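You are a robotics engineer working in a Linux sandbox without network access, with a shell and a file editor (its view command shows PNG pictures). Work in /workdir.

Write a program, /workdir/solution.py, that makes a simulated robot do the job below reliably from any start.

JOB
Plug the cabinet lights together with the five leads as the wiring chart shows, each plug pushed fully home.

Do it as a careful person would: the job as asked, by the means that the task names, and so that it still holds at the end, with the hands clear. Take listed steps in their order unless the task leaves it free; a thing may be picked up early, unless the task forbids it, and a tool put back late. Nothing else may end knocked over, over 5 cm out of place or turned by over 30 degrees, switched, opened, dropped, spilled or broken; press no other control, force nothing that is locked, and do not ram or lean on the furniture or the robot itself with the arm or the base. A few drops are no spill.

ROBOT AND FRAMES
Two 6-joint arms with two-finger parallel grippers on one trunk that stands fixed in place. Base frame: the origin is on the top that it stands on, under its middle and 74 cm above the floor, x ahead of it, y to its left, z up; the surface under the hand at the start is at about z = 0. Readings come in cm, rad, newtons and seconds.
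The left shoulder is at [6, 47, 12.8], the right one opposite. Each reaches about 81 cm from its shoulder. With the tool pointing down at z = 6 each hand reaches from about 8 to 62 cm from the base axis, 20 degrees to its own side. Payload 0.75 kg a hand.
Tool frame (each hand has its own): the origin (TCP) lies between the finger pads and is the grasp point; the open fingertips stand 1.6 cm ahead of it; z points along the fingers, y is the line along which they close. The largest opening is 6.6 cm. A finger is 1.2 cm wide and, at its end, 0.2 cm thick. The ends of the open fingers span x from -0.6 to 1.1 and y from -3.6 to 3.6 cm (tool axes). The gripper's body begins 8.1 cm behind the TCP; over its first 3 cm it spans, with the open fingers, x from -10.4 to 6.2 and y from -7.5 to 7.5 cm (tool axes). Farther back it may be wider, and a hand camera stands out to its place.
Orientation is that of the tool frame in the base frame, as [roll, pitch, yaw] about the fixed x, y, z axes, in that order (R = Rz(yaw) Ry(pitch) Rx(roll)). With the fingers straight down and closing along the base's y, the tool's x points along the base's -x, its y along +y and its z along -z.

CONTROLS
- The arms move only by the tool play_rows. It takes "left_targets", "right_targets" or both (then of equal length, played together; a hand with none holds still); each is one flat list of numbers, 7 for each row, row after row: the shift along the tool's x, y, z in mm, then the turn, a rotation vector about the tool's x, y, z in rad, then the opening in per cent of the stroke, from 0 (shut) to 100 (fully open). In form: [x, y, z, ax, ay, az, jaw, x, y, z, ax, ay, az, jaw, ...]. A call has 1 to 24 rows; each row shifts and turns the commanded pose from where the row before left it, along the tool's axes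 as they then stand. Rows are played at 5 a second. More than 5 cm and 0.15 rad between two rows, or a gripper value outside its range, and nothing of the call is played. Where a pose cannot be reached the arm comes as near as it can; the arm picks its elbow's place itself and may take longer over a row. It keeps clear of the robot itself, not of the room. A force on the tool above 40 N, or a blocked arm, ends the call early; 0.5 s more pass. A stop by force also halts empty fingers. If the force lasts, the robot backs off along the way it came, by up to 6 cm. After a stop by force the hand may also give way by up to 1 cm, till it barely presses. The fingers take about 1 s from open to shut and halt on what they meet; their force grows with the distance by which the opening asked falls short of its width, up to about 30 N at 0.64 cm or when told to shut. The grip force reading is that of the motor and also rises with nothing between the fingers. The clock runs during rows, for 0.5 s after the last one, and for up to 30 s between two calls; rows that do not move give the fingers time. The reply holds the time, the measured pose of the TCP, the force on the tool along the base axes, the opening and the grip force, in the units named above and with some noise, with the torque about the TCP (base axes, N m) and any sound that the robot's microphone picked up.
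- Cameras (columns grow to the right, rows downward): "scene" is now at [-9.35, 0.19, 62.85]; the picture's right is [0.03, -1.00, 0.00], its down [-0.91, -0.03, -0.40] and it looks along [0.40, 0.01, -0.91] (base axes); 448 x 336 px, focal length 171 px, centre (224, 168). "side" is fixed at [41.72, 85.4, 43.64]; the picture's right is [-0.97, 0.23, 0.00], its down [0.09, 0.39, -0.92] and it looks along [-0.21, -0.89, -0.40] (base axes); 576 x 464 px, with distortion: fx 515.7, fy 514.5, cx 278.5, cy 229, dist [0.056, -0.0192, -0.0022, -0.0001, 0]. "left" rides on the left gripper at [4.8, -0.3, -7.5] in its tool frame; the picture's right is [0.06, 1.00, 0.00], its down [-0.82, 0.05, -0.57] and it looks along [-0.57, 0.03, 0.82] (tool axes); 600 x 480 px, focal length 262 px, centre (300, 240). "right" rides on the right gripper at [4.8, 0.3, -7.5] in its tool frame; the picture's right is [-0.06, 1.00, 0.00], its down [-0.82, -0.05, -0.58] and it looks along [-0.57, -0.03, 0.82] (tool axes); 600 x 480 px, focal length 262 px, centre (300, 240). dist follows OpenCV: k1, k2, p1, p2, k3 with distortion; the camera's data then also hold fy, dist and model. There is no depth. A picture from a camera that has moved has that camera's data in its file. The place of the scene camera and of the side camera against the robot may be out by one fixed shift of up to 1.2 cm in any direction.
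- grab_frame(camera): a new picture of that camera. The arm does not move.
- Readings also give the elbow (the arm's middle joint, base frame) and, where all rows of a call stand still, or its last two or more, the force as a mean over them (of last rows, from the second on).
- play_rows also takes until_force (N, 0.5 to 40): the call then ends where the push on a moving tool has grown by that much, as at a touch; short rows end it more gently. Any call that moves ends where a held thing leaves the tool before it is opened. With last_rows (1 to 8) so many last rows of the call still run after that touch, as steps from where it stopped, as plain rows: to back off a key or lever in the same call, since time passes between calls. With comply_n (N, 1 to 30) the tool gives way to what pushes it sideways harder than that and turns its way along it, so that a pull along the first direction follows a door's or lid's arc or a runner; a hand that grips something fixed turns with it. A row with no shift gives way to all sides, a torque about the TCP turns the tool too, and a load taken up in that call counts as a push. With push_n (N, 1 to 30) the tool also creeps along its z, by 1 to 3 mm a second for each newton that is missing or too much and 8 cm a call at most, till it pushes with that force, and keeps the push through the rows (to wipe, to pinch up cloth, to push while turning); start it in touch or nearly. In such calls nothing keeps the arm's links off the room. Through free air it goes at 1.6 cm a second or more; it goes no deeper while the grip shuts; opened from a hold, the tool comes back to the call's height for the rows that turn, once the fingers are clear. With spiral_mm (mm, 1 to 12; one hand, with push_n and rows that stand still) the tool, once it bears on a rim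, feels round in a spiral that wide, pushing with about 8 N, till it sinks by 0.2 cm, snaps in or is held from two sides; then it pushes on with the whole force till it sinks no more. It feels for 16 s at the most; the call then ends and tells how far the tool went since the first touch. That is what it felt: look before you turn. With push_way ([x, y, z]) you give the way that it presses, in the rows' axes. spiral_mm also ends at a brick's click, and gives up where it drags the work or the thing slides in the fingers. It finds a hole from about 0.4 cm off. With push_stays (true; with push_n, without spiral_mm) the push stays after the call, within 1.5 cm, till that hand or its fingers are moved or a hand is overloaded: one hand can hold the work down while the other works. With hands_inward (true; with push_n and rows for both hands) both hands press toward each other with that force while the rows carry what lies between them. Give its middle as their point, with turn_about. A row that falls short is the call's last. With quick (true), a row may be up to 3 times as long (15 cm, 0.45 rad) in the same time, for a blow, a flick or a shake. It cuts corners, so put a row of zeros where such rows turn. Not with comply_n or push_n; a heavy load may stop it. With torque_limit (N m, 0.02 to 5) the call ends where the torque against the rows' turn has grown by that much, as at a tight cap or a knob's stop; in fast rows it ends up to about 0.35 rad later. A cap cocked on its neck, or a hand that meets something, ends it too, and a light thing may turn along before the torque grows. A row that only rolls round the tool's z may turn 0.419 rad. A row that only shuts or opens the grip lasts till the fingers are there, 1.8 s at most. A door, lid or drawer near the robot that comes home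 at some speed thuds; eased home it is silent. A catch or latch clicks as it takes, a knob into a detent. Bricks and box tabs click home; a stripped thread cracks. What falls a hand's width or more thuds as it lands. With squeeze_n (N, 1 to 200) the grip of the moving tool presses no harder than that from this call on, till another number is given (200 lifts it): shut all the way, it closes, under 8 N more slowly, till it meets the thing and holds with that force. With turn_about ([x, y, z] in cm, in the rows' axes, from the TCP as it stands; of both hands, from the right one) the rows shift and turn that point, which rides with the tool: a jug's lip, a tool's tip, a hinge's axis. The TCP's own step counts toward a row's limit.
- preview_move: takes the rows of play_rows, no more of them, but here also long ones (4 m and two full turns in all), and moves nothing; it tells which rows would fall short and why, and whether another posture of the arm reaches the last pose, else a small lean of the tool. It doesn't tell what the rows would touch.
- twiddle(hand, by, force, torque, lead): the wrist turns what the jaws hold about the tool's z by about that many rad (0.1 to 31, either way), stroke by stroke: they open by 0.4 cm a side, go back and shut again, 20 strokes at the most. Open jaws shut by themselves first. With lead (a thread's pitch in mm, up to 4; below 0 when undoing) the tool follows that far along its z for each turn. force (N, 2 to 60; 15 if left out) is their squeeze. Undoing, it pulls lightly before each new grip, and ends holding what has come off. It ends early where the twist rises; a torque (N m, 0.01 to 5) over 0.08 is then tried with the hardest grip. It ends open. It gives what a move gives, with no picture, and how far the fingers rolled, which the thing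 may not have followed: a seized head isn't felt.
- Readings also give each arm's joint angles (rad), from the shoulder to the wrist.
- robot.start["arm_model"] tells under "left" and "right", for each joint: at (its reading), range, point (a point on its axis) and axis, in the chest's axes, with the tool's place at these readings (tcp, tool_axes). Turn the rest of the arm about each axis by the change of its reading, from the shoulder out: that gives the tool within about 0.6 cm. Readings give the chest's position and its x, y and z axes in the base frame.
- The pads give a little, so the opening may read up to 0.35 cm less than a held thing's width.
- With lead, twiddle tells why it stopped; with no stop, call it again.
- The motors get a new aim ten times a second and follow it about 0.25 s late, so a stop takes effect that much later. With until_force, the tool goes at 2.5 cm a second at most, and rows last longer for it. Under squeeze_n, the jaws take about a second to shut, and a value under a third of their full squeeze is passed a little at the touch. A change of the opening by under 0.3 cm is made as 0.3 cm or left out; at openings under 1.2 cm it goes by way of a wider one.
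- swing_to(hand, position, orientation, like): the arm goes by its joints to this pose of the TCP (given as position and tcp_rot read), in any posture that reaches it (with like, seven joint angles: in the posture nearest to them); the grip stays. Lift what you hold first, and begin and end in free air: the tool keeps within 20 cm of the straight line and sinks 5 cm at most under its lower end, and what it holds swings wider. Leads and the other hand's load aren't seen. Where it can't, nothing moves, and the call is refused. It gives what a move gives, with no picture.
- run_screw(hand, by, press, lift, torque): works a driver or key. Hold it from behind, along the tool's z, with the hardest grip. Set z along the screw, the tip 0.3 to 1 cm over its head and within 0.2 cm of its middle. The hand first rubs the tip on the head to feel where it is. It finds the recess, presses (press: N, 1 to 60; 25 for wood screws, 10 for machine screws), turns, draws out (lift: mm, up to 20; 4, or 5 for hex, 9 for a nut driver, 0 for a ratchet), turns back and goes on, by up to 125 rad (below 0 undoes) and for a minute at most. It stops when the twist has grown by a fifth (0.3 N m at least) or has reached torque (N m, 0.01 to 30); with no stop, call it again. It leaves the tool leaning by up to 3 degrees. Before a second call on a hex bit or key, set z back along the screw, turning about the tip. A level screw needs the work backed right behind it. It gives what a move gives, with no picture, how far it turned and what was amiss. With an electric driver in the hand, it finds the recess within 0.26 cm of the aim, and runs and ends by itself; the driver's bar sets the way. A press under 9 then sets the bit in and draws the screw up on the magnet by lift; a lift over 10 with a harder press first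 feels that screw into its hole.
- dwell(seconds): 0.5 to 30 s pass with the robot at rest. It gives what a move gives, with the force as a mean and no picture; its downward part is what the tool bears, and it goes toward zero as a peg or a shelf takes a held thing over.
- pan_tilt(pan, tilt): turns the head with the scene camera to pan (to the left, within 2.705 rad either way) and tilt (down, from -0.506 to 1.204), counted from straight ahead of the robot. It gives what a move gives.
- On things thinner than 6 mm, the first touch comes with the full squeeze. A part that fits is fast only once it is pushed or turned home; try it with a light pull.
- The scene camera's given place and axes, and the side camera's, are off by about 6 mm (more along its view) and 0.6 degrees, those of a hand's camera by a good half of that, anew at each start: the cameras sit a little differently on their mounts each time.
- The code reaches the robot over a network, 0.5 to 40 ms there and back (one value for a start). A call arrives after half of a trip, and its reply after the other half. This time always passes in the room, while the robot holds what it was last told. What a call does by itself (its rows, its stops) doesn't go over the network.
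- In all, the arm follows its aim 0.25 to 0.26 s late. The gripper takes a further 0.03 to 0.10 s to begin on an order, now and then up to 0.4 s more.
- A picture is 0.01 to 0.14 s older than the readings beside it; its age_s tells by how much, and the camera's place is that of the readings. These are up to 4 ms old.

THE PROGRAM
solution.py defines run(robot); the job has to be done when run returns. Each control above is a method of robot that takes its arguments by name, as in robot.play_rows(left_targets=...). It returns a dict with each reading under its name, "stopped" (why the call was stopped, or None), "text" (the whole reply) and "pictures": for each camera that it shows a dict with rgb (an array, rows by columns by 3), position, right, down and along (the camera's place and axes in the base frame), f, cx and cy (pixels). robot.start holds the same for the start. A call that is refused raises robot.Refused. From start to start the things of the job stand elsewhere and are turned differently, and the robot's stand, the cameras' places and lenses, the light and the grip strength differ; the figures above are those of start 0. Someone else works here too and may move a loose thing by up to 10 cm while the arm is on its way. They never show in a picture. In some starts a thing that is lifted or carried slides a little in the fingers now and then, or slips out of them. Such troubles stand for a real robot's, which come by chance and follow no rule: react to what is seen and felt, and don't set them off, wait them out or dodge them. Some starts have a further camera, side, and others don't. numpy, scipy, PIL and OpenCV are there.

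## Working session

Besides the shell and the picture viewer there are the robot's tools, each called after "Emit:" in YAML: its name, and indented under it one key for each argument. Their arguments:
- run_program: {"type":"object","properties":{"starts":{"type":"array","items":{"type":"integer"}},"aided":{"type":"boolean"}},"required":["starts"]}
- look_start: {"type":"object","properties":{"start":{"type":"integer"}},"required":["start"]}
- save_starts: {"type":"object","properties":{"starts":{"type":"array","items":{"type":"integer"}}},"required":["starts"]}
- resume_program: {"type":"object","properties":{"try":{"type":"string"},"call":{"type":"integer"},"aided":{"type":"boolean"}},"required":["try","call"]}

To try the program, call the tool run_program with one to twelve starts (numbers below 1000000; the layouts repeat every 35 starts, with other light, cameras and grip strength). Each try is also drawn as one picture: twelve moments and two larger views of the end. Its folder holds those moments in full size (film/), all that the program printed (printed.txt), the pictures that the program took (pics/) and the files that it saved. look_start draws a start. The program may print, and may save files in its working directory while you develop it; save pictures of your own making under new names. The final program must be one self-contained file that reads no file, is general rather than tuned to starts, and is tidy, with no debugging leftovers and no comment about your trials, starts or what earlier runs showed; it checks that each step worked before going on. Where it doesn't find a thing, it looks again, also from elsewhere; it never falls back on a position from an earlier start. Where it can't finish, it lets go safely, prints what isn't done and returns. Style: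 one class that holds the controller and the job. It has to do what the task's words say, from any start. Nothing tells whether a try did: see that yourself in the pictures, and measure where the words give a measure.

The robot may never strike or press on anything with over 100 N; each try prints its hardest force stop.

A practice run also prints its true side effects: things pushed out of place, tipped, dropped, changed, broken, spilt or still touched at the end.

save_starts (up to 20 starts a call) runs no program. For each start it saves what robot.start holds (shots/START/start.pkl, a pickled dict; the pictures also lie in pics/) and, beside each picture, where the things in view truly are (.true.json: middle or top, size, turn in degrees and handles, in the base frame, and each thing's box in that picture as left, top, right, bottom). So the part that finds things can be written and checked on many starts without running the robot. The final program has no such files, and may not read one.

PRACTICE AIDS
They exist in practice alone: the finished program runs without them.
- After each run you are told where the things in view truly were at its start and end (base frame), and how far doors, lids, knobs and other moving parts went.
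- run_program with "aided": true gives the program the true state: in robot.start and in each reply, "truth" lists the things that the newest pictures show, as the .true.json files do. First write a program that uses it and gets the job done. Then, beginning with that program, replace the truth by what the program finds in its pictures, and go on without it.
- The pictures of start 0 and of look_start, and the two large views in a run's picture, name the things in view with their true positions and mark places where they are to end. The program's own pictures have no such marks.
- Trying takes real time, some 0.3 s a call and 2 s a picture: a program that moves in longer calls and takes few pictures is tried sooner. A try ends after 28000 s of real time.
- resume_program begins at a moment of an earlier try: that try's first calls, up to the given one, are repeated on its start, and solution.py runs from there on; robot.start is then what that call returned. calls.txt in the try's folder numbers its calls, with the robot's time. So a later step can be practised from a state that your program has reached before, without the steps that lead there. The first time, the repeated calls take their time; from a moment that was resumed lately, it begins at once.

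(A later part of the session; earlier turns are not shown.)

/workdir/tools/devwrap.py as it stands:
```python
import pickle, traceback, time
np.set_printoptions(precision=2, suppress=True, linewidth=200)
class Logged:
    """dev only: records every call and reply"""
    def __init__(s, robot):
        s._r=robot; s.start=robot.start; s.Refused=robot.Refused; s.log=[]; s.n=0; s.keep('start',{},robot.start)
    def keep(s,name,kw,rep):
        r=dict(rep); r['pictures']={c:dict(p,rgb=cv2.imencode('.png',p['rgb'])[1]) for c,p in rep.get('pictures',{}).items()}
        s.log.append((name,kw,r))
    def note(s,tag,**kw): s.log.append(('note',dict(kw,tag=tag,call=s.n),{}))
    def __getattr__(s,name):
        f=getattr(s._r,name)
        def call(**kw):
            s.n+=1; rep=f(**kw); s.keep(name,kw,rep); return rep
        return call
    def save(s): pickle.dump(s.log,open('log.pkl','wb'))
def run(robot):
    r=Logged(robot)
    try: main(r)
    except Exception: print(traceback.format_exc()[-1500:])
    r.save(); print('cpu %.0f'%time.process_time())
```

View /workdir/tmp/a.png

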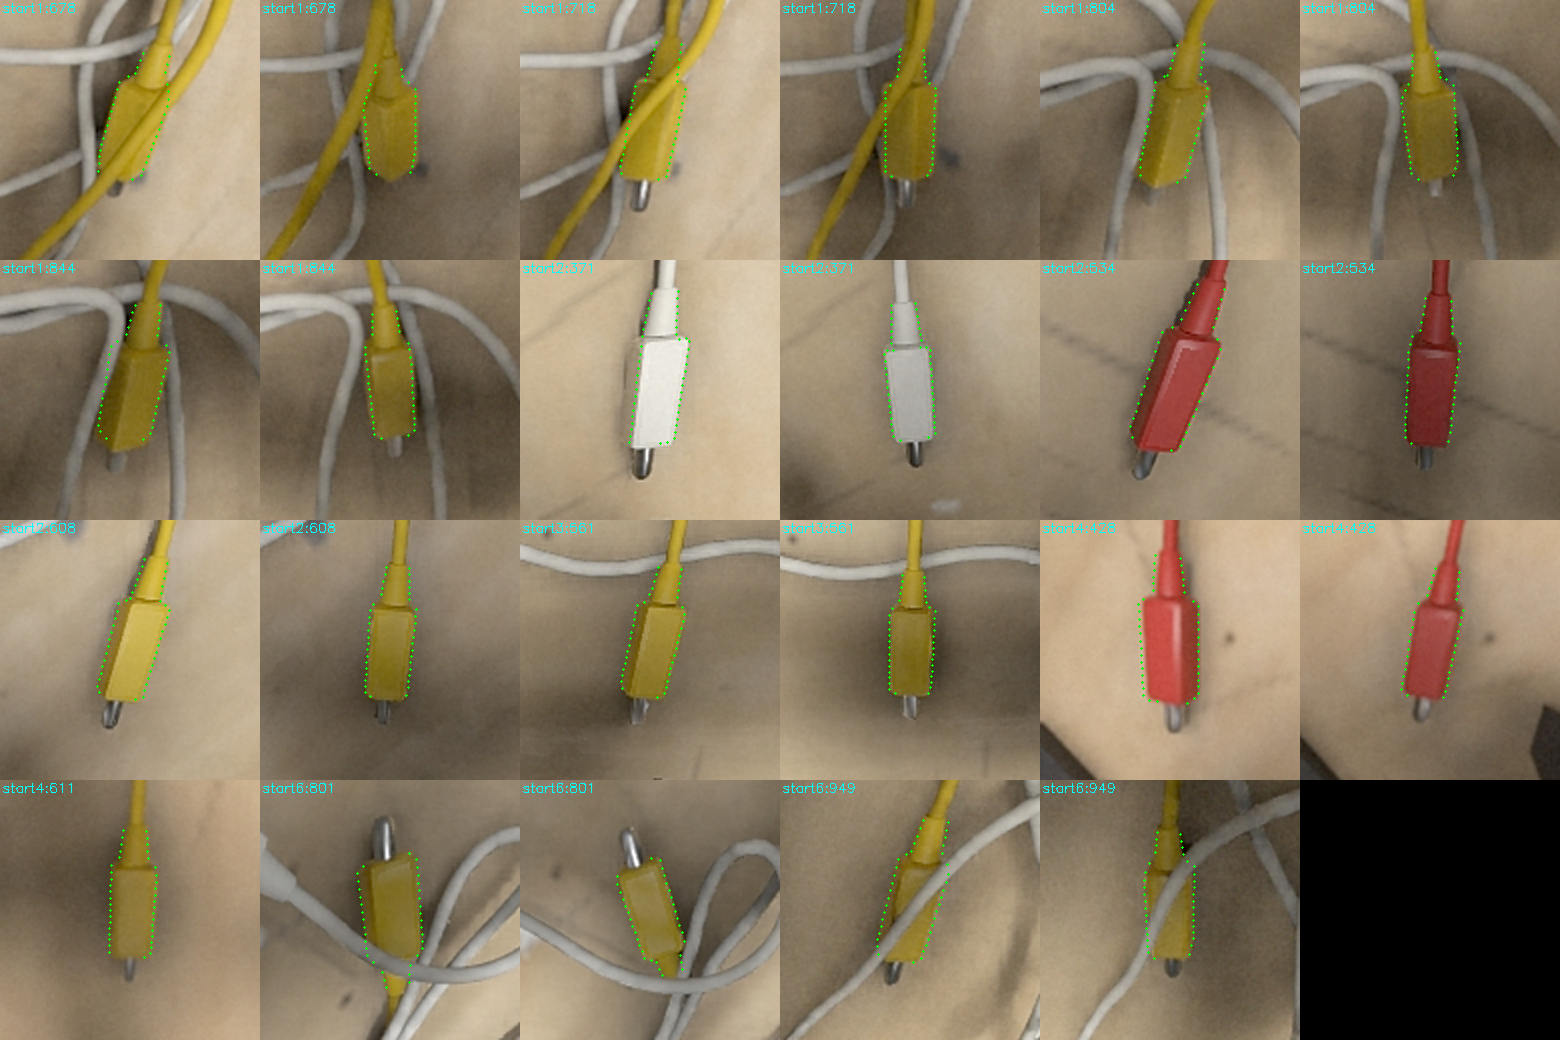

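```bash
cd /workdir && wc -l src/*.py && cat src/10_head.py src/20_motion.py
```

```text
   63 src/10_head.py
  215 src/20_motion.py
  170 src/30_calib.py
   78 src/35_maps.py
   70 src/40_rail.py
  116 src/50_leads.py
   82 src/55_plug.py
  161 src/60_hands.py
  123 src/70_plan.py
  108 src/80_job.py
 1186 total
"""Plugs the cabinet lights together with the five leads, as the wiring chart shows."""
from itertools import combinations, product
from types import SimpleNamespace as Item

import cv2
import numpy as np
from scipy import ndimage
from scipy.optimize import least_squares
from scipy.spatial.transform import Rotation

HANDS = {"left": 1, "right": -1}
JOINTS = [0, 1, 3, 4, 5, 6]
STROKE = 6.6
FINGERTIP = 1.6
DOWN = np.diag([-1.0, 1.0, -1.0, 1.0])
MARGINS = np.array([0.05, 0.05, 0.45, 0.05, 0.03, 0.05])
# How far a joint's command may lead or trail it before friction lets it move (rad), and its stiffness (N m / rad).
SLACK = np.array([5, 10, 7, 2.3, 1.2, 5]) / 1000
DROOP = np.array([0, -16, -12, 0, 0, 0]) / 1000
STIFFNESS = np.array([79, 170, 183, 61, 160, 12])
# How far an arm may differ from its readings: six joint offsets and the sag of four joints (rad),
# a shift of its foot and of its tool (cm), and a turn of its tool (rad).
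ERROR_SIZES = np.array([0.05] * 6 + [0.015] * 4 + [0.3] * 3 + [0.2] * 3 + [0.01] * 3)
COLOURS = ("white", "yellow", "red")
# The sockets along the rail (cm, to the left), and the pairs of them that the chart joins.
SOCKETS = {"driver OUT": 22.5, "sensor IN": 17, "sensor OUT": 13, "splitter IN": 8, "splitter A": 4,
           "splitter B": 0, "splitter C": -4, "light A": -11, "light B": -19, "light C": -27}
CHART = [("white", "splitter A", "light A"), ("white", "splitter B", "light B"), ("white", "splitter C", "light C"),
         ("yellow", "sensor OUT", "splitter IN"), ("red", "driver OUT", "sensor IN")]
SOCKET_HEIGHT = 3.45
# A plug along its own axis, from the middle of its body (cm), and the cords' lengths between the boots.
BOOT, BODY, PIN, HALF = -2.4, 1.2, 2.2, 0.6
CORDS = {"white": 36.4, "yellow": 21.7, "red": 21.7}
# Ways to lean the hand on a plug (roll, pitch, yaw), with what each costs, and the jaw's opening round a plug.
LEANS = [(0, (0, 0, 0)), (1, (0, 0, 0.2)), (1, (0, 0, -0.2)), (2, (0, -0.25, 0)), (4, (0.2, 0, 0)), (4, (-0.2, 0, 0)),
         (6, (0.35, 0, 0)), (6, (-0.35, 0, 0))]
OPENING = 2.2
CARRY_HEIGHT = 8.5
# A pin's way into its socket: depths (cm), each with the share of the sideways error that is put right on the way there.
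RUN_UP = [(-1.0, 1.0), (-0.6, 0.7), (-0.3, 0.6), (0, 0.6), (0.3, 0.5)]
PUSH_STEP = 2.5
RETRIES = [(0, 0), (0, 0), (0, 0.2), (0, -0.2), (0.2, 0), (-0.2, 0)]
# The robot's own parts that stand on the table: place, radius and height.
POSTS = [((0, 0), 4.8, 3), ((6, 47), 10.3, 3), ((6, -47), 10.3, 3), ((-1, 0), 4.5, 70), ((6, 47), 8, 20), ((6, -47), 8, 20)]
# Where the left hand looks from (x, y, z, roll, pitch, yaw in degrees); the right hand mirrors them.
SURVEY = [(32, 9, 20, 0, 0, 0), (22, 9, 20, 0, 0, 0), (17, 9, 20, 0, 15, 0),
          (17, 29, 20, 0, 15, 0), (22, 31, 20, 0, 0, 0), (32, 31, 20, 0, 0, 0)]
CLOSE_SCAN = [(28, 24, 11, 0, -30, 0), (28, 12, 11, 0, -30, 0), (28, -1, 11, -10, -30, 0), (25, 3, 9, 0, 0, 80),
              (25, 8, 9, 0, 0, -70), (25, 14, 9, 0, 0, 0), (25, 24, 9, 0, 0, 70)]
# The table seen from above, in cells: GRID[row, column] is the place (x, y) of a cell.
CELL = 0.1
GRID = np.stack(np.meshgrid(np.arange(-8, 48, CELL), np.arange(-60, 60, CELL), indexing="ij"), -1)


class CabinetWiring:
    def __init__(self, robot):
        self.robot = robot
        self.state = robot.start
        self.arms = {hand: self.new_arm(hand) for hand in HANDS}
        self.stencils = self.plug_stencils()
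        self.parts = self.plug_parts()
        self.rail, self.plugged, self.leads = None, set(), []
        self.setbacks = []
    # ------------------------------------------------------------------ geometry

    @staticmethod
    def frame(position=(0, 0, 0), turn=None):
        pose = np.eye(4)
        pose[:3, 3] = position
        if turn is not None:
            turn = np.asarray(turn, float)
            pose[:3, :3] = Rotation.from_rotvec(turn).as_matrix() if turn.ndim == 1 else turn
        return pose

    @staticmethod
    def apply(pose, points):
        return np.asarray(points, float) @ pose[:3, :3].T + pose[:3, 3]

    @staticmethod
    def turn_between(a, b):
        return Rotation.from_matrix(b[:3, :3] @ a[:3, :3].T).as_rotvec()

    @staticmethod
    def way(yaw):
        return np.stack([np.cos(yaw), np.sin(yaw)], -1)

    @staticmethod
    def wrap(angle):
        return (angle + np.pi) % (2 * np.pi) - np.pi

    @staticmethod
    def heading(pose):
        return np.arctan2(pose[1, 0], pose[0, 0])

    def posed(self, stance):
        """The pose for a stance, which is x, y, z, roll, pitch and yaw."""
        return self.frame(stance[:3], Rotation.from_euler("xyz", stance[3:6]).as_matrix())

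    @staticmethod
    def stance(pose):
        return np.r_[pose[:3, 3], Rotation.from_matrix(pose[:3, :3]).as_euler("xyz")]

    def tool_pose(self, x, y, z, roll=0.0, pitch=0.0, yaw=0.0):
        """The tool pointing down with its camera facing along yaw, then pitched and rolled."""
        return self.posed([x, y, z, roll, pitch, yaw]) @ DOWN

    # ------------------------------------------------------------------ the arms

    def new_arm(self, hand):
        start = self.robot.start
        model = start["arm_model"][hand]
        chest = self.frame(start["chest position"], np.array(start["chest axes"]).T)
        axes = np.array(model["axis"])[JOINTS] @ chest[:3, :3].T
        tool = Rotation.from_matrix(np.array(model["tool_axes"]).T).as_matrix()
        mount = np.linalg.inv(self.read_pose(hand)) @ self.given_pose(start["pictures"][hand])
        return Item(axes=axes / np.linalg.norm(axes, axis=1)[:, None],
                    points=self.apply(chest, np.array(model["point"])[JOINTS]),
                    at=np.array(model["at"])[JOINTS], limits=np.array(model["range"])[JOINTS],
                    tool=chest @ self.frame(model["tcp"], tool), errors=np.zeros(len(ERROR_SIZES)),
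                    given_mount=mount, mount=mount.copy(), command=None, bias=np.zeros(6), jaw=STROKE, free=None, wood=None)

    def chain(self, hand, q):
        """The tool's pose and the joints' axes and places at the joint angles q."""
        arm = self.arms[hand]
        turns = Rotation.from_rotvec(arm.axes * (q - arm.at)[:, None]).as_matrix()
        pose, axes, points = np.eye(4), np.empty((6, 3)), np.empty((6, 3))
        for j, turn in enumerate(turns):
            axes[j] = pose[:3, :3] @ arm.axes[j]
            points[j] = pose[:3, :3] @ arm.points[j] + pose[:3, 3]
            pose[:3, 3] += pose[:3, :3] @ (arm.points[j] - turn @ arm.points[j])
            pose[:3, :3] = pose[:3, :3] @ turn
        return pose @ arm.tool, axes, points

    def levers(self, hand, q):
        """How the arm's weight bears on each joint, as a share of a long lever."""
        pose, axes, points = self.chain(hand, q)
        arms = 0.6 * points[4] + 0.4 * pose[:3, 3] - points
        return (arms[:, 0] * axes[:, 1] - arms[:, 1] * axes[:, 0]) / 40

    def true_pose(self, hand, q, levers=None):
        """Where the tool truly is when the joints read q."""
        errors = self.arms[hand].errors
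        levers = self.levers(hand, q) if levers is None else levers
        pose = self.chain(hand, q + errors[:6] + np.r_[0, errors[6:10], 0] * levers)[0]
        pose[:3, 3] += errors[10:13]
        return pose @ self.frame(errors[13:16], errors[16:19])

    def jacobian(self, hand, q, point):
        _, axes, points = self.chain(hand, q)
        return np.r_[np.cross(axes, point - points).T, axes.T]

    def solve(self, hand, goal, q, truly=True):
        """The joint angles near q at which the tool has that pose, truly or by its readings; None if there are none."""
        q, scale = np.array(q, float), np.repeat([1, 20], 3)
        for _ in range(30):
            pose = self.true_pose(hand, q) if truly else self.chain(hand, q)[0]
            error = scale * np.r_[goal[:3, 3] - pose[:3, 3], self.turn_between(pose, goal)]
            if np.abs(error).max() < 2e-3:
                return q
            jacobian = scale[:, None] * self.jacobian(hand, q, pose[:3, 3])
            step = np.linalg.solve(jacobian.T @ jacobian + 0.05 * np.eye(6), jacobian.T @ error)
            q += step * min(1.0, 0.4 / np.abs(step).max())
        return None

    def bearing(self, hand, place):
        shoulder = self.arms[hand].points[0]
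        return np.arctan2(place[1] - shoulder[1], place[0] - shoulder[0])

    def posture(self, hand, goal):
        """The joint angles for a pose that points roughly down, or None if it is out of reach."""
        arm, bearing = self.arms[hand], self.bearing(hand, goal[:3, 3])
        if np.linalg.norm(goal[:3, 3] - 18 * goal[:3, 2] - arm.points[1]) > 68:
            return None
        roll = self.wrap(bearing - self.heading(goal @ DOWN))
        q = self.solve(hand, goal, [-HANDS[hand] * bearing, 0.3, 1.4, 0, 1.4, -HANDS[hand] * roll])
        if q is None or np.any(q < arm.limits[:, 0] + MARGINS) or np.any(q > arm.limits[:, 1] - MARGINS):
            return None
        return q

    def read_pose(self, hand):
        turn = Rotation.from_euler("xyz", self.state[hand + "_tcp_rot"]).as_matrix()
        return self.frame(self.state[hand + "_position"], turn)

    def joints(self, hand):
        """The joint angles, refined by the finer readings of the tool's pose."""
        coarse = np.array(self.state[hand + "_joint angles"])[JOINTS]
        fine = self.solve(hand, self.read_pose(hand), coarse, truly=False)
        return coarse if fine is None else fine

    def tool(self, hand):
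        return self.true_pose(hand, self.joints(hand))

    def anchor(self, hand):
        """Makes the commanded pose known by naming it outright. Only in free air."""
        pose, self.arms[hand].command = self.read_pose(hand), self.joints(hand)
        self.state = self.robot.swing_to(hand=hand, position=pose[:3, 3].tolist(), orientation=self.stance(pose)[3:].tolist(),
                                         like=list(self.state[hand + "_joint angles"]))

    def play(self, hand, commands, hold=0, **options):
        """Plays commanded joint angles as rows of the allowed size. Tells whether all were played."""
        arm = self.arms[hand]
        jaw = float(np.clip(100 * arm.jaw / STROKE, 0, 100))
        rows = []
        for command in commands:
            step = np.linalg.inv(self.chain(hand, arm.command)[0]) @ self.chain(hand, command)[0]
            turn = Rotation.from_matrix(step[:3, :3]).as_rotvec()
            count = int(max(np.linalg.norm(step[:3, 3]) / 4.5, np.linalg.norm(turn) / 0.145)) + 1
            for k in range(count):
                shift = Rotation.from_rotvec(-turn * k / count).apply(step[:3, 3]) * 10 / count
                rows.append([*shift, *(turn / count), jaw])
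            arm.command = command
        rows += [[0, 0, 0, 0, 0, 0, jaw]] * hold
        for first in range(0, len(rows), 24):
            targets = [float(value) for row in rows[first:first + 24] for value in row]
            self.state = self.robot.play_rows(**{hand + "_targets": targets}, **options)
            if self.state["stopped"] or "now the measured" in self.state["text"]:
                arm.command = self.joints(hand)
                return False
        return True

    def set_jaw(self, hand, width):
        self.arms[hand].jaw = width
        self.play(hand, [], hold=2)
        return self.state[hand + "_width"]

    def command(self, hand, q, ways):
        """What to command so that the joints, moving these ways (-1 to 1), come to rest at q."""
        return q + DROOP * self.levers(hand, q) + self.arms[hand].bias + SLACK * ways

    def drive(self, hand, postures, hold=1):
        """Takes the joints through these postures, and learns a little of how they stand to their command."""
        last = before = self.joints(hand)
        commands = []
        for q in postures:
            ways = np.clip((q - last) / 0.001, -1, 1)
            commands.append(self.command(hand, q, ways))
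            last = q
        if not self.play(hand, commands, hold):
            return False
        moved = (np.abs(ways) == 1) & (np.abs(last - before) > 0.02)
        self.arms[hand].bias += 0.25 * moved * np.clip(last - self.joints(hand), -0.006, 0.006)
        return True

    def edge_on(self, hand, shift, force=np.zeros(3)):
        """Shifts the tool on the way it was going, so that the joints keep trailing by as much, and adds to its push."""
        q, pose = self.joints(hand), self.tool(hand)
        give = self.jacobian(hand, q, self.apply(pose, [0, 0, FINGERTIP]))[:3].T @ force / 100 / STIFFNESS
        return self.play(hand, [self.arms[hand].command + self.solve(hand, self.frame(shift) @ pose, q) - q + give])

    def route(self, hand, start, goal, step):
        """The postures along a straight way between two poses, the wrist turning within its range."""
        a, b = self.stance(start @ DOWN), self.stance(goal @ DOWN)
        for stance in (a, b):
            stance[5] = self.wrap(stance[5] - self.bearing(hand, stance))
        count = int(max(np.linalg.norm(b[:3] - a[:3]) / step, np.abs(b[3:] - a[3:]).max() / min(0.13, 0.1 * step))) + 1
        postures = []
        for stance in np.linspace(a, b, count + 1)[1:]:
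            stance[5] += self.bearing(hand, stance)
            postures.append(self.posture(hand, self.tool_pose(*stance)))
        return [q for q in postures if q is not None] if postures[-1] is not None else []

    def glide(self, hand, *goals, step=3.0):
        """Moves along straight lines through these poses. Tells whether the tool got to the last."""
        postures = []
        for start, goal in zip((self.tool(hand), *goals), goals):
            route = self.route(hand, start, goal, step)
            if not route:
                return False
            postures += route
        return self.drive(hand, postures) and np.linalg.norm(self.tool(hand)[:3, 3] - goals[-1][:3, 3]) < 1.5

    def settle(self, hand, goal, tolerance=0.04, tries=5):
        """Corrects the tool's pose in small steps. Gives the distance that is left."""
        q = self.solve(hand, goal, self.joints(hand))
        for attempt in range(tries + 1):
            off = np.linalg.norm(self.apply(self.tool(hand), [-1, 0, 1]) - self.apply(goal, [-1, 0, 1]))
            if off < tolerance or attempt == tries or q is None or not self.drive(hand, [q]):
                return off
```

```bash
cd /workdir && cat src/60_hands.py
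```

```text
    # ------------------------------------------------------------------ where a hand can go

    def room(self, pose, width):
        """The least gap between the hand and the rail, the plugs in it or the robot's own parts."""
        points = [(x, side * (width / 2 + 0.2 + 0.4 * rise), FINGERTIP - rise) for rise in range(9)
                  for x in (-0.26 - 0.15 * rise, 0.74 + 0.3 * rise) for side in (-1, 0, 1)]
        points += [*product((-10.4, -5, 0), (-3.5, 3.5), (-8.1,)), *product((0, 6.2), (-7.5, 0, 7.5), (-8.1,))]
        points = self.apply(pose, points)
        x, y, z = self.apply(np.linalg.inv(self.rail), points).T
        gaps = [np.max([-x, np.abs(y) - 32, z - 1.85], axis=0), np.max([-x - 0.35, np.abs(y) - 32, z + 1.6], axis=0)]
        gaps += [np.max([BOOT - BODY - 1 - x, np.abs(y - SOCKETS[name]) - HALF, z - HALF], axis=0) for name in self.plugged]
        gaps += [np.maximum(np.linalg.norm(points[:, :2] - centre, axis=1) - radius, points[:, 2] - height)
                 for centre, radius, height in POSTS]
        return np.min(gaps)

    def raised(self, pose, height):
        return self.frame([0, 0, height - pose[2, 3]]) @ pose

    def effort(self, hand, pose):
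        """What it costs to bring the hand down to this pose; infinite if it can't be done."""
        if self.room(pose, OPENING) < 0.2 or self.room(self.raised(pose, CARRY_HEIGHT), STROKE) < 0.2:
            return np.inf
        q = self.posture(hand, self.raised(pose, CARRY_HEIGHT))
        if q is None or self.posture(hand, pose) is None:
            return np.inf
        return 4 * max(0.85 - q[2], 0) + 8 * max(abs(q[5]) - 2.8, 0)

    def grip_pose(self, stance, lean, lowest=0.17):
        """The tool's pose round a plug's body, the fingertips no lower than that."""
        pose = self.posed([*stance[:3], 0, *stance[4:]]) @ self.posed([0, 0, 0, *lean]) @ DOWN @ self.frame([-0.09, 0, -1.17])
        tips = self.apply(pose, list(product((-0.26, 0.74), (-OPENING / 2, OPENING / 2), (FINGERTIP,))))
        return self.frame([0, 0, max(lowest - 0.07 - tips[:, 2].min(), 0)]) @ pose

    def at_socket(self, mouth, held, roll, depth):
        """The tool's pose that has the held plug's pin that deep in the socket."""
        return mouth @ self.frame([depth - PIN, 0, 0], [roll, 0, 0]) @ np.linalg.inv(held)

    # ------------------------------------------------------------------ taking and putting down

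    def rise(self, hand, height):
        pose = self.tool(hand)
        return pose[2, 3] > height - 0.5 or self.glide(hand, self.raised(pose, height), step=1.5)

    def travel(self, hand, goal, step=3.0):
        """Goes to a pose in free air, round the camera's post."""
        start, stops = self.tool(hand), []
        for pose in (start, goal):
            if pose[0, 3] < 15 and np.linalg.norm(goal[:3, 3] - start[:3, 3]) > 10:
                stops.append(self.frame([17 - pose[0, 3], 0, 0]) @ pose)
        return self.glide(hand, *[stop for stop in stops if self.posture(hand, stop) is not None], goal, step=step)

    def park(self, hand):
        goal = self.tool_pose(26, 40 * HANDS[hand], 26)
        if np.linalg.norm(self.tool(hand)[:3, 3] - goal[:3, 3]) > 3:
            self.rise(hand, 12)
            self.arms[hand].jaw = STROKE
            self.travel(hand, goal, step=4.0)

    def close_views(self, hand, grip):
        """Two views of the place of a grip, from one side and from above."""
        self.park("left" if hand == "right" else "right")
        above, views = self.raised(grip, CARRY_HEIGHT), []
        sides = [self.frame([0, 0, 1]) @ above @ self.frame([-2, side, 0]) for side in (-6, 6, -4, 4)]
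        sides = [pose for pose in sides if self.room(pose, STROKE) > 0.5 and self.posture(hand, pose) is not None]
        self.arms[hand].jaw = STROKE
        for pose in [*sides[:1], above]:
            if not self.travel(hand, pose):
                return []
            views.append(self.look(hand))
        return views

    def clasp(self, hand, grip, widths):
        """Goes down to the grip and shuts the fingers. Lets go again unless they hold something of such a width."""
        above = self.frame([0, 0, 2]) @ grip
        self.arms[hand].jaw = OPENING
        if self.glide(hand, above, step=1.2):
            self.settle(hand, above, 0.15, 1)
            if self.glide(hand, grip, step=0.5) and self.settle(hand, grip, 0.1, 3) < 0.35:
                if widths[0] < self.set_jaw(hand, 0) < widths[1]:
                    return True
        self.let_go(hand)
        return False

    def let_go(self, hand):
        """Opens the fingers and draws them straight up."""
        self.set_jaw(hand, OPENING)
        pose = self.tool(hand)
        self.glide(hand, pose @ self.frame([0, 0, -2.5]), step=0.8)
        self.rise(hand, CARRY_HEIGHT + 1)

    def take_plug(self, hand, plug, lean, lowest):
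        """Grips a loose plug. Gives its pose in the tool's frame, or None."""
        views = self.close_views(hand, self.grip_pose([*plug.at, HALF, 0, 0, plug.yaw], lean))
        stance = self.inspect(views, plug) if views else None
        if stance is None:
            return None
        grip = self.grip_pose(stance, lean, lowest)
        if self.room(grip, OPENING) < 0.05 or self.posture(hand, grip) is None or not self.clasp(hand, grip, (0.95, 1.25)):
            return None
        held = self.stance(DOWN @ np.linalg.inv(self.tool(hand)) @ self.posed(stance))
        return DOWN @ self.posed([held[0], 0, held[2], 0, held[4], np.pi * (np.cos(lean[2]) < 0)])

    def carry(self, hand, goal, towards):
        """Lifts what is held, giving its cord slack, and brings it over the goal. Tells whether it is still held."""
        start, width = self.tool(hand), self.state[hand + "_width"]
        back = np.r_[towards - start[:2, 3], 0]
        lifted = self.raised(self.frame(back * min(1, 3 / np.linalg.norm(back))) @ start, CARRY_HEIGHT)
        if self.posture(hand, lifted) is None or self.room(lifted, width) < 0.2:
            lifted = self.raised(start, CARRY_HEIGHT)
        if not self.glide(hand, self.frame([0, 0, 2.5]) @ start, lifted, step=1.0) or self.state[hand + "_width"] < 0.6 * width:
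            return False
        return self.travel(hand, self.raised(goal, CARRY_HEIGHT), step=1.5) and self.state[hand + "_width"] > 0.6 * width

    # ------------------------------------------------------------------ plugging in

    def pin(self, hand, mouth, held):
        """Where the held pin's tip is, seen from a socket's mouth."""
        return self.apply(np.linalg.inv(mouth) @ self.tool(hand) @ held, [PIN, 0, 0])

    def relax(self, hand):
        """Takes the strain off the arm."""
        self.play(hand, [self.command(hand, self.joints(hand), np.zeros(6))], hold=1)

    def press(self, hand, mouth, held):
        """Steers the pin up to the socket and pushes for as long as it gives way. Tells whether it went home."""
        for depth, gain in RUN_UP:
            x, y, z = self.pin(hand, mouth, held)
            self.edge_on(hand, mouth[:3, :3] @ [depth - x, -gain * y, -gain * z])
        depths, snapped = [], False
        for force in np.arange(0, 30, PUSH_STEP):
            x, y, z = self.pin(hand, mouth, held)
            depths.append(x)
            self.robot.note("press", force=force, depth=x, off=np.array([y, z]))
            if force >= 10 and x < 0.5 and x - depths[-4] < 0.05:
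                break
            played = self.edge_on(hand, mouth[:3, :3] @ [0.05, -0.3 * y, -0.3 * z], PUSH_STEP * mouth[:3, 0])
            if snapped or not played:
                break
            snapped = "snap" in self.state["text"]
        snapped = snapped or "snap" in self.state["text"]
        self.relax(hand)
        return snapped

    def plug_in(self, hand, name, held, roll):
        """Brings the held plug home in the socket, trying round about where it misses."""
        mouth = self.socket(name)
        for aside in RETRIES:
            aim = mouth @ self.frame([0, *aside])
            if not self.glide(hand, *[self.at_socket(aim, held, roll, depth) for depth in (-2.6, -1.5)], step=0.8):
                return False
            view = self.look(hand)
            hole = self.see_hole(view, mouth, 0.4, np.ones(view.rgb.shape[:2]))
            self.robot.note("aim", hole=None if hole is None else self.apply(np.linalg.inv(mouth), hole), held=held, mouth=mouth)
            if hole is not None:
                aim = self.frame(0.6 * (hole - mouth[:3, 3])) @ aim
            home = self.press(hand, aim, held)
            self.look(hand)
            if home:
                return True
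            self.glide(hand, self.frame(-1.5 * mouth[:3, 0]) @ self.tool(hand), step=0.5)
        return False
```

```bash
cd /workdir && cat src/70_plan.py src/80_job.py tools/job.py tools/build.py
```

```text
    # ------------------------------------------------------------------ choosing the next move

    def open_sockets(self, lead):
        """The sockets that a loose end of this lead may go into, each with the socket for its other end."""
        pairs = [pair for colour, *names in CHART if colour == lead.colour for pair in (names, names[::-1])]
        return [(name, other) for name, other in pairs if name not in self.plugged
                and (other == lead.ends[0].socket if lead.ends[0].socket else other not in self.plugged)]

    def landing(self, tints, at, yaw, inner):
        """How much of any lead lies where the fingertips come down on both sides of a place."""
        spots = np.array(list(product(np.linspace(-0.6, 0.4, 6), np.outer([-1, 1], np.linspace(inner, 1.4, 4)).ravel())))
        places = at + spots[:, :1] * self.way(yaw) + spots[:, 1:] * self.way(yaw + np.pi / 2)
        return np.sort(self.sample(tints.max(2), places))[-3:].mean()

    def crowding(self, tints, plug):
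        """What other leads and earlier setbacks add to the cost of gripping a plug, and how low the fingers may go."""
        beside = self.landing(tints, plug.at, plug.yaw, 1.0) > 0.6
        top = plug.at + np.linspace(-1.1, 1.1, 12)[:, None] * self.way(plug.yaw)
        covered = max(self.sample(tints[..., k], top).max() for k in (1, 2) if COLOURS[k] != plug.colour) > 0.6
        touching = any(end is not plug and not end.socket and np.linalg.norm(end.at - plug.at) < 2
                       for lead in self.leads for end in lead.ends)
        return 3 * beside + 14 * covered + 4 * touching + self.setback(plug.at), 0.5 if beside else 0.17

    def setback(self, at):
        return sum(cost for place, cost in self.setbacks if np.linalg.norm(place - at) < 1.5)

    def best_lean(self, hand, plug, turn=0.0):
        best = (np.inf, None)
        for cost, (roll, pitch, yaw) in LEANS:
            if cost < best[0]:
                lean = (roll, pitch, yaw + turn)
                cost += self.effort(hand, self.grip_pose([*plug.at, HALF, 0, 0, plug.yaw], lean))
                best = min(best, (cost, lean), key=lambda choice: choice[0])
        return best

    def best_roll(self, hand, name, pitch=0.0):
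        """The cost of plugging into this socket with this hand, and the roll about the pin that it takes."""
        held = np.linalg.inv(self.grip_pose([0, 0, 9, 0, 0, 0], (0, pitch, 0))) @ self.frame([0, 0, 9])
        return min((12 * abs(roll) + self.effort(hand, self.at_socket(self.socket(name), held, roll, 0.5)), roll)
                   for roll in (0, -0.2 * HANDS[hand]))

    def awkward(self, at, yaw, hands):
        """A rough cost of gripping a plug at such a place with one of these hands."""
        if self.room(self.tool_pose(*at, 1.8, 0, 0, yaw), OPENING) < 0.6:
            return 8
        costs = [8]
        for hand in hands:
            reach = np.linalg.norm(at - self.arms[hand].points[0][:2])
            turn = abs(self.wrap(yaw - self.bearing(hand, at)))
            costs.append(max(reach - 53, 20 - reach, 0) + 8 * max(turn - 2.6, 0))
        return min(costs)

    def dragged(self, end, puller, length):
        """Where a loose plug comes to lie when its cord is pulled to a place."""
        away = end.at - puller
        if np.linalg.norm(away) < length:
            return end.at, end.yaw
        return puller + away * length / np.linalg.norm(away), np.arctan2(away[1], away[0])

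    def insertions(self, tints, lead, sockets):
        """The ways to take one of this lead's plugs straight to a socket."""
        waiting = any(other.colour == lead.colour and other.ends[0].socket for other in self.leads)
        basic = -5 if lead.ends[0].socket else 12 * waiting + 1.5 * (lead.colour != "white") + 0.2 * lead.doubt
        for plug in (end for end in lead.ends if not end.socket):
            crowding, lowest = self.crowding(tints, plug)
            for hand in HANDS:
                gripping, lean = self.best_lean(hand, plug)
                for name, other in self.open_sockets(lead) if lean else []:
                    plugging, roll = self.best_roll(hand, name, lean[1]) if lean[1] else sockets[hand, name]
                    cost = basic + crowding + gripping + plugging + 0.03 * np.linalg.norm(self.socket(name)[:2, 3] - plug.at)
                    for partner in (end for end in lead.ends if end is not plug and not end.socket):
                        boot = self.apply(self.socket(name), [-6, 0, 0])[:2]
                        cost += self.awkward(*self.dragged(partner, boot, CORDS[lead.colour] + 1),
                                             [able for able in HANDS if sockets[able, other][0] < 3])
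                    yield Item(cost=cost, lead=lead, plug=plug, hand=hand, lean=lean, lowest=lowest, socket=name, roll=roll)

    def holds(self, tints, lead, plug, course):
        """The ways to take hold of a lead at or near a plug, whose cord takes this course."""
        if plug.score:
            crowding, lowest = self.crowding(tints, plug)
            for hand, turn in product(HANDS, (0, np.pi)):
                cost, lean = self.best_lean(hand, plug, turn)
                yield Item(cost=cost + crowding, hand=hand, at=plug.at, yaw=plug.yaw, turn=turn, along=0, lean=lean, lowest=lowest)
        for k in range(3, len(course) - 12, 3):
            step = course[k - 2] - course[k + 2]
            yaw, along = np.arctan2(step[1], step[0]), 0.4 * k - BOOT
            own = self.sample(tints[..., COLOURS.index(lead.colour)], course[k - 2:k + 3]).min()
            crowding = 10 * (self.landing(tints, course[k], yaw, 0.55) > 0.6) + 10 * (own < 0.5) + self.setback(course[k])
            for hand, turn in product(HANDS, (0, np.pi)):
                cost = 2 + 0.25 * along + crowding + self.effort(hand, self.tool_pose(*course[k], FINGERTIP, 0, 0, yaw + turn))
                yield Item(cost=cost, hand=hand, at=course[k], yaw=yaw, turn=turn, along=along)

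    def shifting(self, tints, lead, sockets):
        """The best way to move a loose end of this lead to where it can be taken and plugged in."""
        able = [hand for hand in HANDS if any(sockets[hand, name][0] < 3 for name, _ in self.open_sockets(lead))]
        step = lead.course[-1] - lead.course[-4]
        hidden = Item(colour=lead.colour, at=lead.course[-1], yaw=np.arctan2(step[1], step[0]), score=0, socket=None)
        first, last = (*lead.ends, hidden)[:2]
        clutter = cv2.GaussianBlur(np.float32(tints.max(2) > 0.6), (0, 0), 15)
        best = Item(cost=np.inf)
        for plug, other, course in [(last, first, lead.course[::-1])] + [(first, last, lead.course)] * (not first.socket):
            for hold in sorted(self.holds(tints, lead, plug, course), key=lambda hold: hold.cost)[:3]:
                root = other.at + BOOT * self.way(other.yaw)
                for place in np.array(list(product(range(13, 26, 3), range(-36, 37, 3))), float):
                    yaw = np.arctan2(*(place - root)[::-1])
                    at, lies = (place + hold.along * self.way(yaw), yaw) if hold.along < 7 else self.dragged(plug, place, hold.along)
                    cost = 13 + hold.cost + 25 * self.sample(clutter, [at])[0] + 0.04 * np.linalg.norm(place - hold.at)
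                    taut = np.linalg.norm(place - root) + hold.along - CORDS[lead.colour]
                    if cost >= best.cost or other.socket and taut > -3 or np.linalg.norm(at - plug.at) < 4:
                        continue
                    cost += 0.1 * max(-taut - 10, 0) + 2 * self.awkward(at, lies, able)
                    goal = self.tool_pose(*place, 2.2, 0, 0, yaw + hold.turn)
                    if cost < best.cost and cost + self.effort(hold.hand, goal) < best.cost:
                        best = Item(cost=cost + self.effort(hold.hand, goal), lead=lead, plug=plug, hand=hold.hand,
                                    hold=hold, goal=goal, socket=None)
        return best

    def next_move(self, tints):
        sockets = {(hand, name): self.best_roll(hand, name) for hand in HANDS for name in SOCKETS if name not in self.plugged}
        moves = [move for lead in self.leads for move in self.insertions(tints, lead, sockets)]
        if min((move.cost for move in moves), default=np.inf) > 12:
            moves += [self.shifting(tints, lead, sockets) for lead in self.leads]
        return min((move for move in moves if np.isfinite(move.cost)), key=lambda move: move.cost, default=None)
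    # ------------------------------------------------------------------ the job

    def scan(self, hand, stances):
        """Views from these stances, which are given for the left hand, with angles in degrees."""
        self.park("left" if hand == "right" else "right")
        self.rise(hand, 12)
        self.arms[hand].jaw, side, views = STROKE, HANDS[hand], []
        for x, y, z, roll, pitch, yaw in stances:
            if self.travel(hand, self.tool_pose(x, side * y, z, *np.radians([side * roll, pitch, side * yaw])), step=4.0):
                views.append(self.look(hand))
        return views

    def survey(self, first):
        return [view for hand in sorted(HANDS, key=lambda hand: hand != first) for view in self.scan(hand, SURVEY)]

    def get_bearings(self):
        """Learns the arms' errors and finds the rail. Gives views of the table, or None."""
        for hand in HANDS:
            self.anchor(hand)
        table, close = [], []
        for attempt in range(2):
            for hand in HANDS:
                table += self.scan(hand, np.add(SURVEY, [0, 3 * attempt, 2 * attempt, 0, 0, 0]))
                close += self.scan(hand, np.add(CLOSE_SCAN, [0, 4 * attempt, attempt, 0, 0, 0]))
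            if self.calibrate(table + close) < 0.4 and self.find_rail(table + close):
                return table
        return None

    def slack_point(self, move):
        """A place towards which a lifted plug's cord goes slack."""
        end = move.lead.ends[0]
        return end.at + 3 * BOOT * self.way(end.yaw) if end.socket else move.plug.at - 5 * self.way(move.plug.yaw)

    def connect(self, move):
        hand = move.hand
        held = self.take_plug(hand, move.plug, move.lean, move.lowest)
        if held is None:
            return False
        self.look(hand)
        self.robot.note("held", held=held)
        if self.carry(hand, self.at_socket(self.socket(move.socket), held, move.roll, -2.6), self.slack_point(move)):
            if self.plug_in(hand, move.socket, held, move.roll):
                self.let_go(hand)
                self.plugged.add(move.socket)
                return True
        self.put_down(hand)
        return False

    def put_down(self, hand, goal=None):
        """Lays down whatever the hand holds, at the goal or else a little back from the rail."""
        if self.state[hand + "_width"] > 0.15:
            if goal is None:
                x, y, _, _, _, yaw = self.stance(self.tool(hand) @ DOWN)
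                goal = self.tool_pose(min(x, self.rail[0, 3] - 10), y, 2.2, 0, 0, yaw)
                self.glide(hand, self.raised(goal, self.tool(hand)[2, 3]), step=1.5)
            self.glide(hand, goal, step=1.0)
        self.let_go(hand)

    def take_cord(self, hand, hold, colour):
        views = self.close_views(hand, self.tool_pose(*hold.at, FINGERTIP, 0, 0, hold.yaw + hold.turn))
        if not views:
            return False
        own = self.chart(views[-1:])[0][..., COLOURS.index(colour)]
        offsets = np.arange(-0.8, 0.81, 0.1)
        places = hold.at + offsets[:, None] * self.way(hold.yaw + np.pi / 2)
        strength = np.mean([self.sample(own, places + step * self.way(hold.yaw)) for step in (-0.4, 0, 0.4)], axis=0)
        if strength.max() < 0.5:
            return False
        place = places[np.argmax(ndimage.uniform_filter1d(strength, 3) - 0.3 * np.abs(offsets))]
        return self.clasp(hand, self.tool_pose(*place, FINGERTIP - 0.03, 0, 0, hold.yaw + hold.turn), (0.15, 0.6))

    def shift(self, move):
        hand, hold = move.hand, move.hold
        if hold.along:
            taken = self.take_cord(hand, hold, move.lead.colour)
        else:
            taken = self.take_plug(hand, move.plug, hold.lean, hold.lowest) is not None
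        if not taken:
            return False
        arrived = self.carry(hand, move.goal, move.goal[:2, 3])
        self.put_down(hand, move.goal if arrived else None)
        return arrived

    def work(self):
        views = self.get_bearings()
        if views is None:
            print("The rail's sockets could not be found.")
            return
        for _ in range(16):
            tints, seen = self.chart(views)
            self.leads = self.find_leads(tints, seen)
            move = self.next_move(tints)
            self.robot.note("plan", tints=cv2.imencode(".png", np.uint8(255 * tints))[1], leads=self.leads, move=move, plugged=set(self.plugged), arms=pickle.dumps(self.arms), rail=self.rail, setbacks=list(self.setbacks))
            if move is None:
                break
            if not (self.connect(move) if move.socket else self.shift(move)):
                self.setbacks.append((move.plug.at if move.socket else move.hold.at, 5))
            if len(self.plugged) == len(SOCKETS):
                break
            views = self.survey(move.hand)

    def run(self):
        self.work()
        for hand in HANDS:
            self.park(hand)
        for colour, *names in CHART:
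            if not self.plugged >= set(names):
                print(f"Not done: the {colour} lead from {names[0]} to {names[1]}.")
def main(r):
    s=CabinetWiring(r); r.job=s
    def trace(name):
        f=getattr(s,name)
        def g(*a,**k):
            n=r.n; out=f(*a,**k); r.note('ret',name=name,out=out,first=n,args=[x for x in a if isinstance(x,(str,float,int,tuple,np.ndarray))]); return out
        setattr(s,name,g)
    for n in ('calibrate','find_rail','inspect','clasp','take_plug','take_cord','carry','press','plug_in','connect','shift','settle'): trace(n)
    try: s.run()
    finally:
        r.note('end',arms=s.arms,rail=s.rail,plugged=s.plugged)
        print('plugged',len(s.plugged),'calls',r.n)
import sys,glob
parts=[open(f).read() for f in sorted(glob.glob('/workdir/src/[0-9]*.py'))]
s=parts[0]+''.join('\n'+p for p in parts[1:])
open('/workdir/core.py','w').write(s)
if len(sys.argv)>1 and sys.argv[1]=='final': open('/workdir/solution.py','w').write(s)
elif len(sys.argv)>1: open('/workdir/solution.py','w').write(s+'\n'+open('/workdir/tools/devwrap.py').read()+'\n'+open(sys.argv[1]).read())
```

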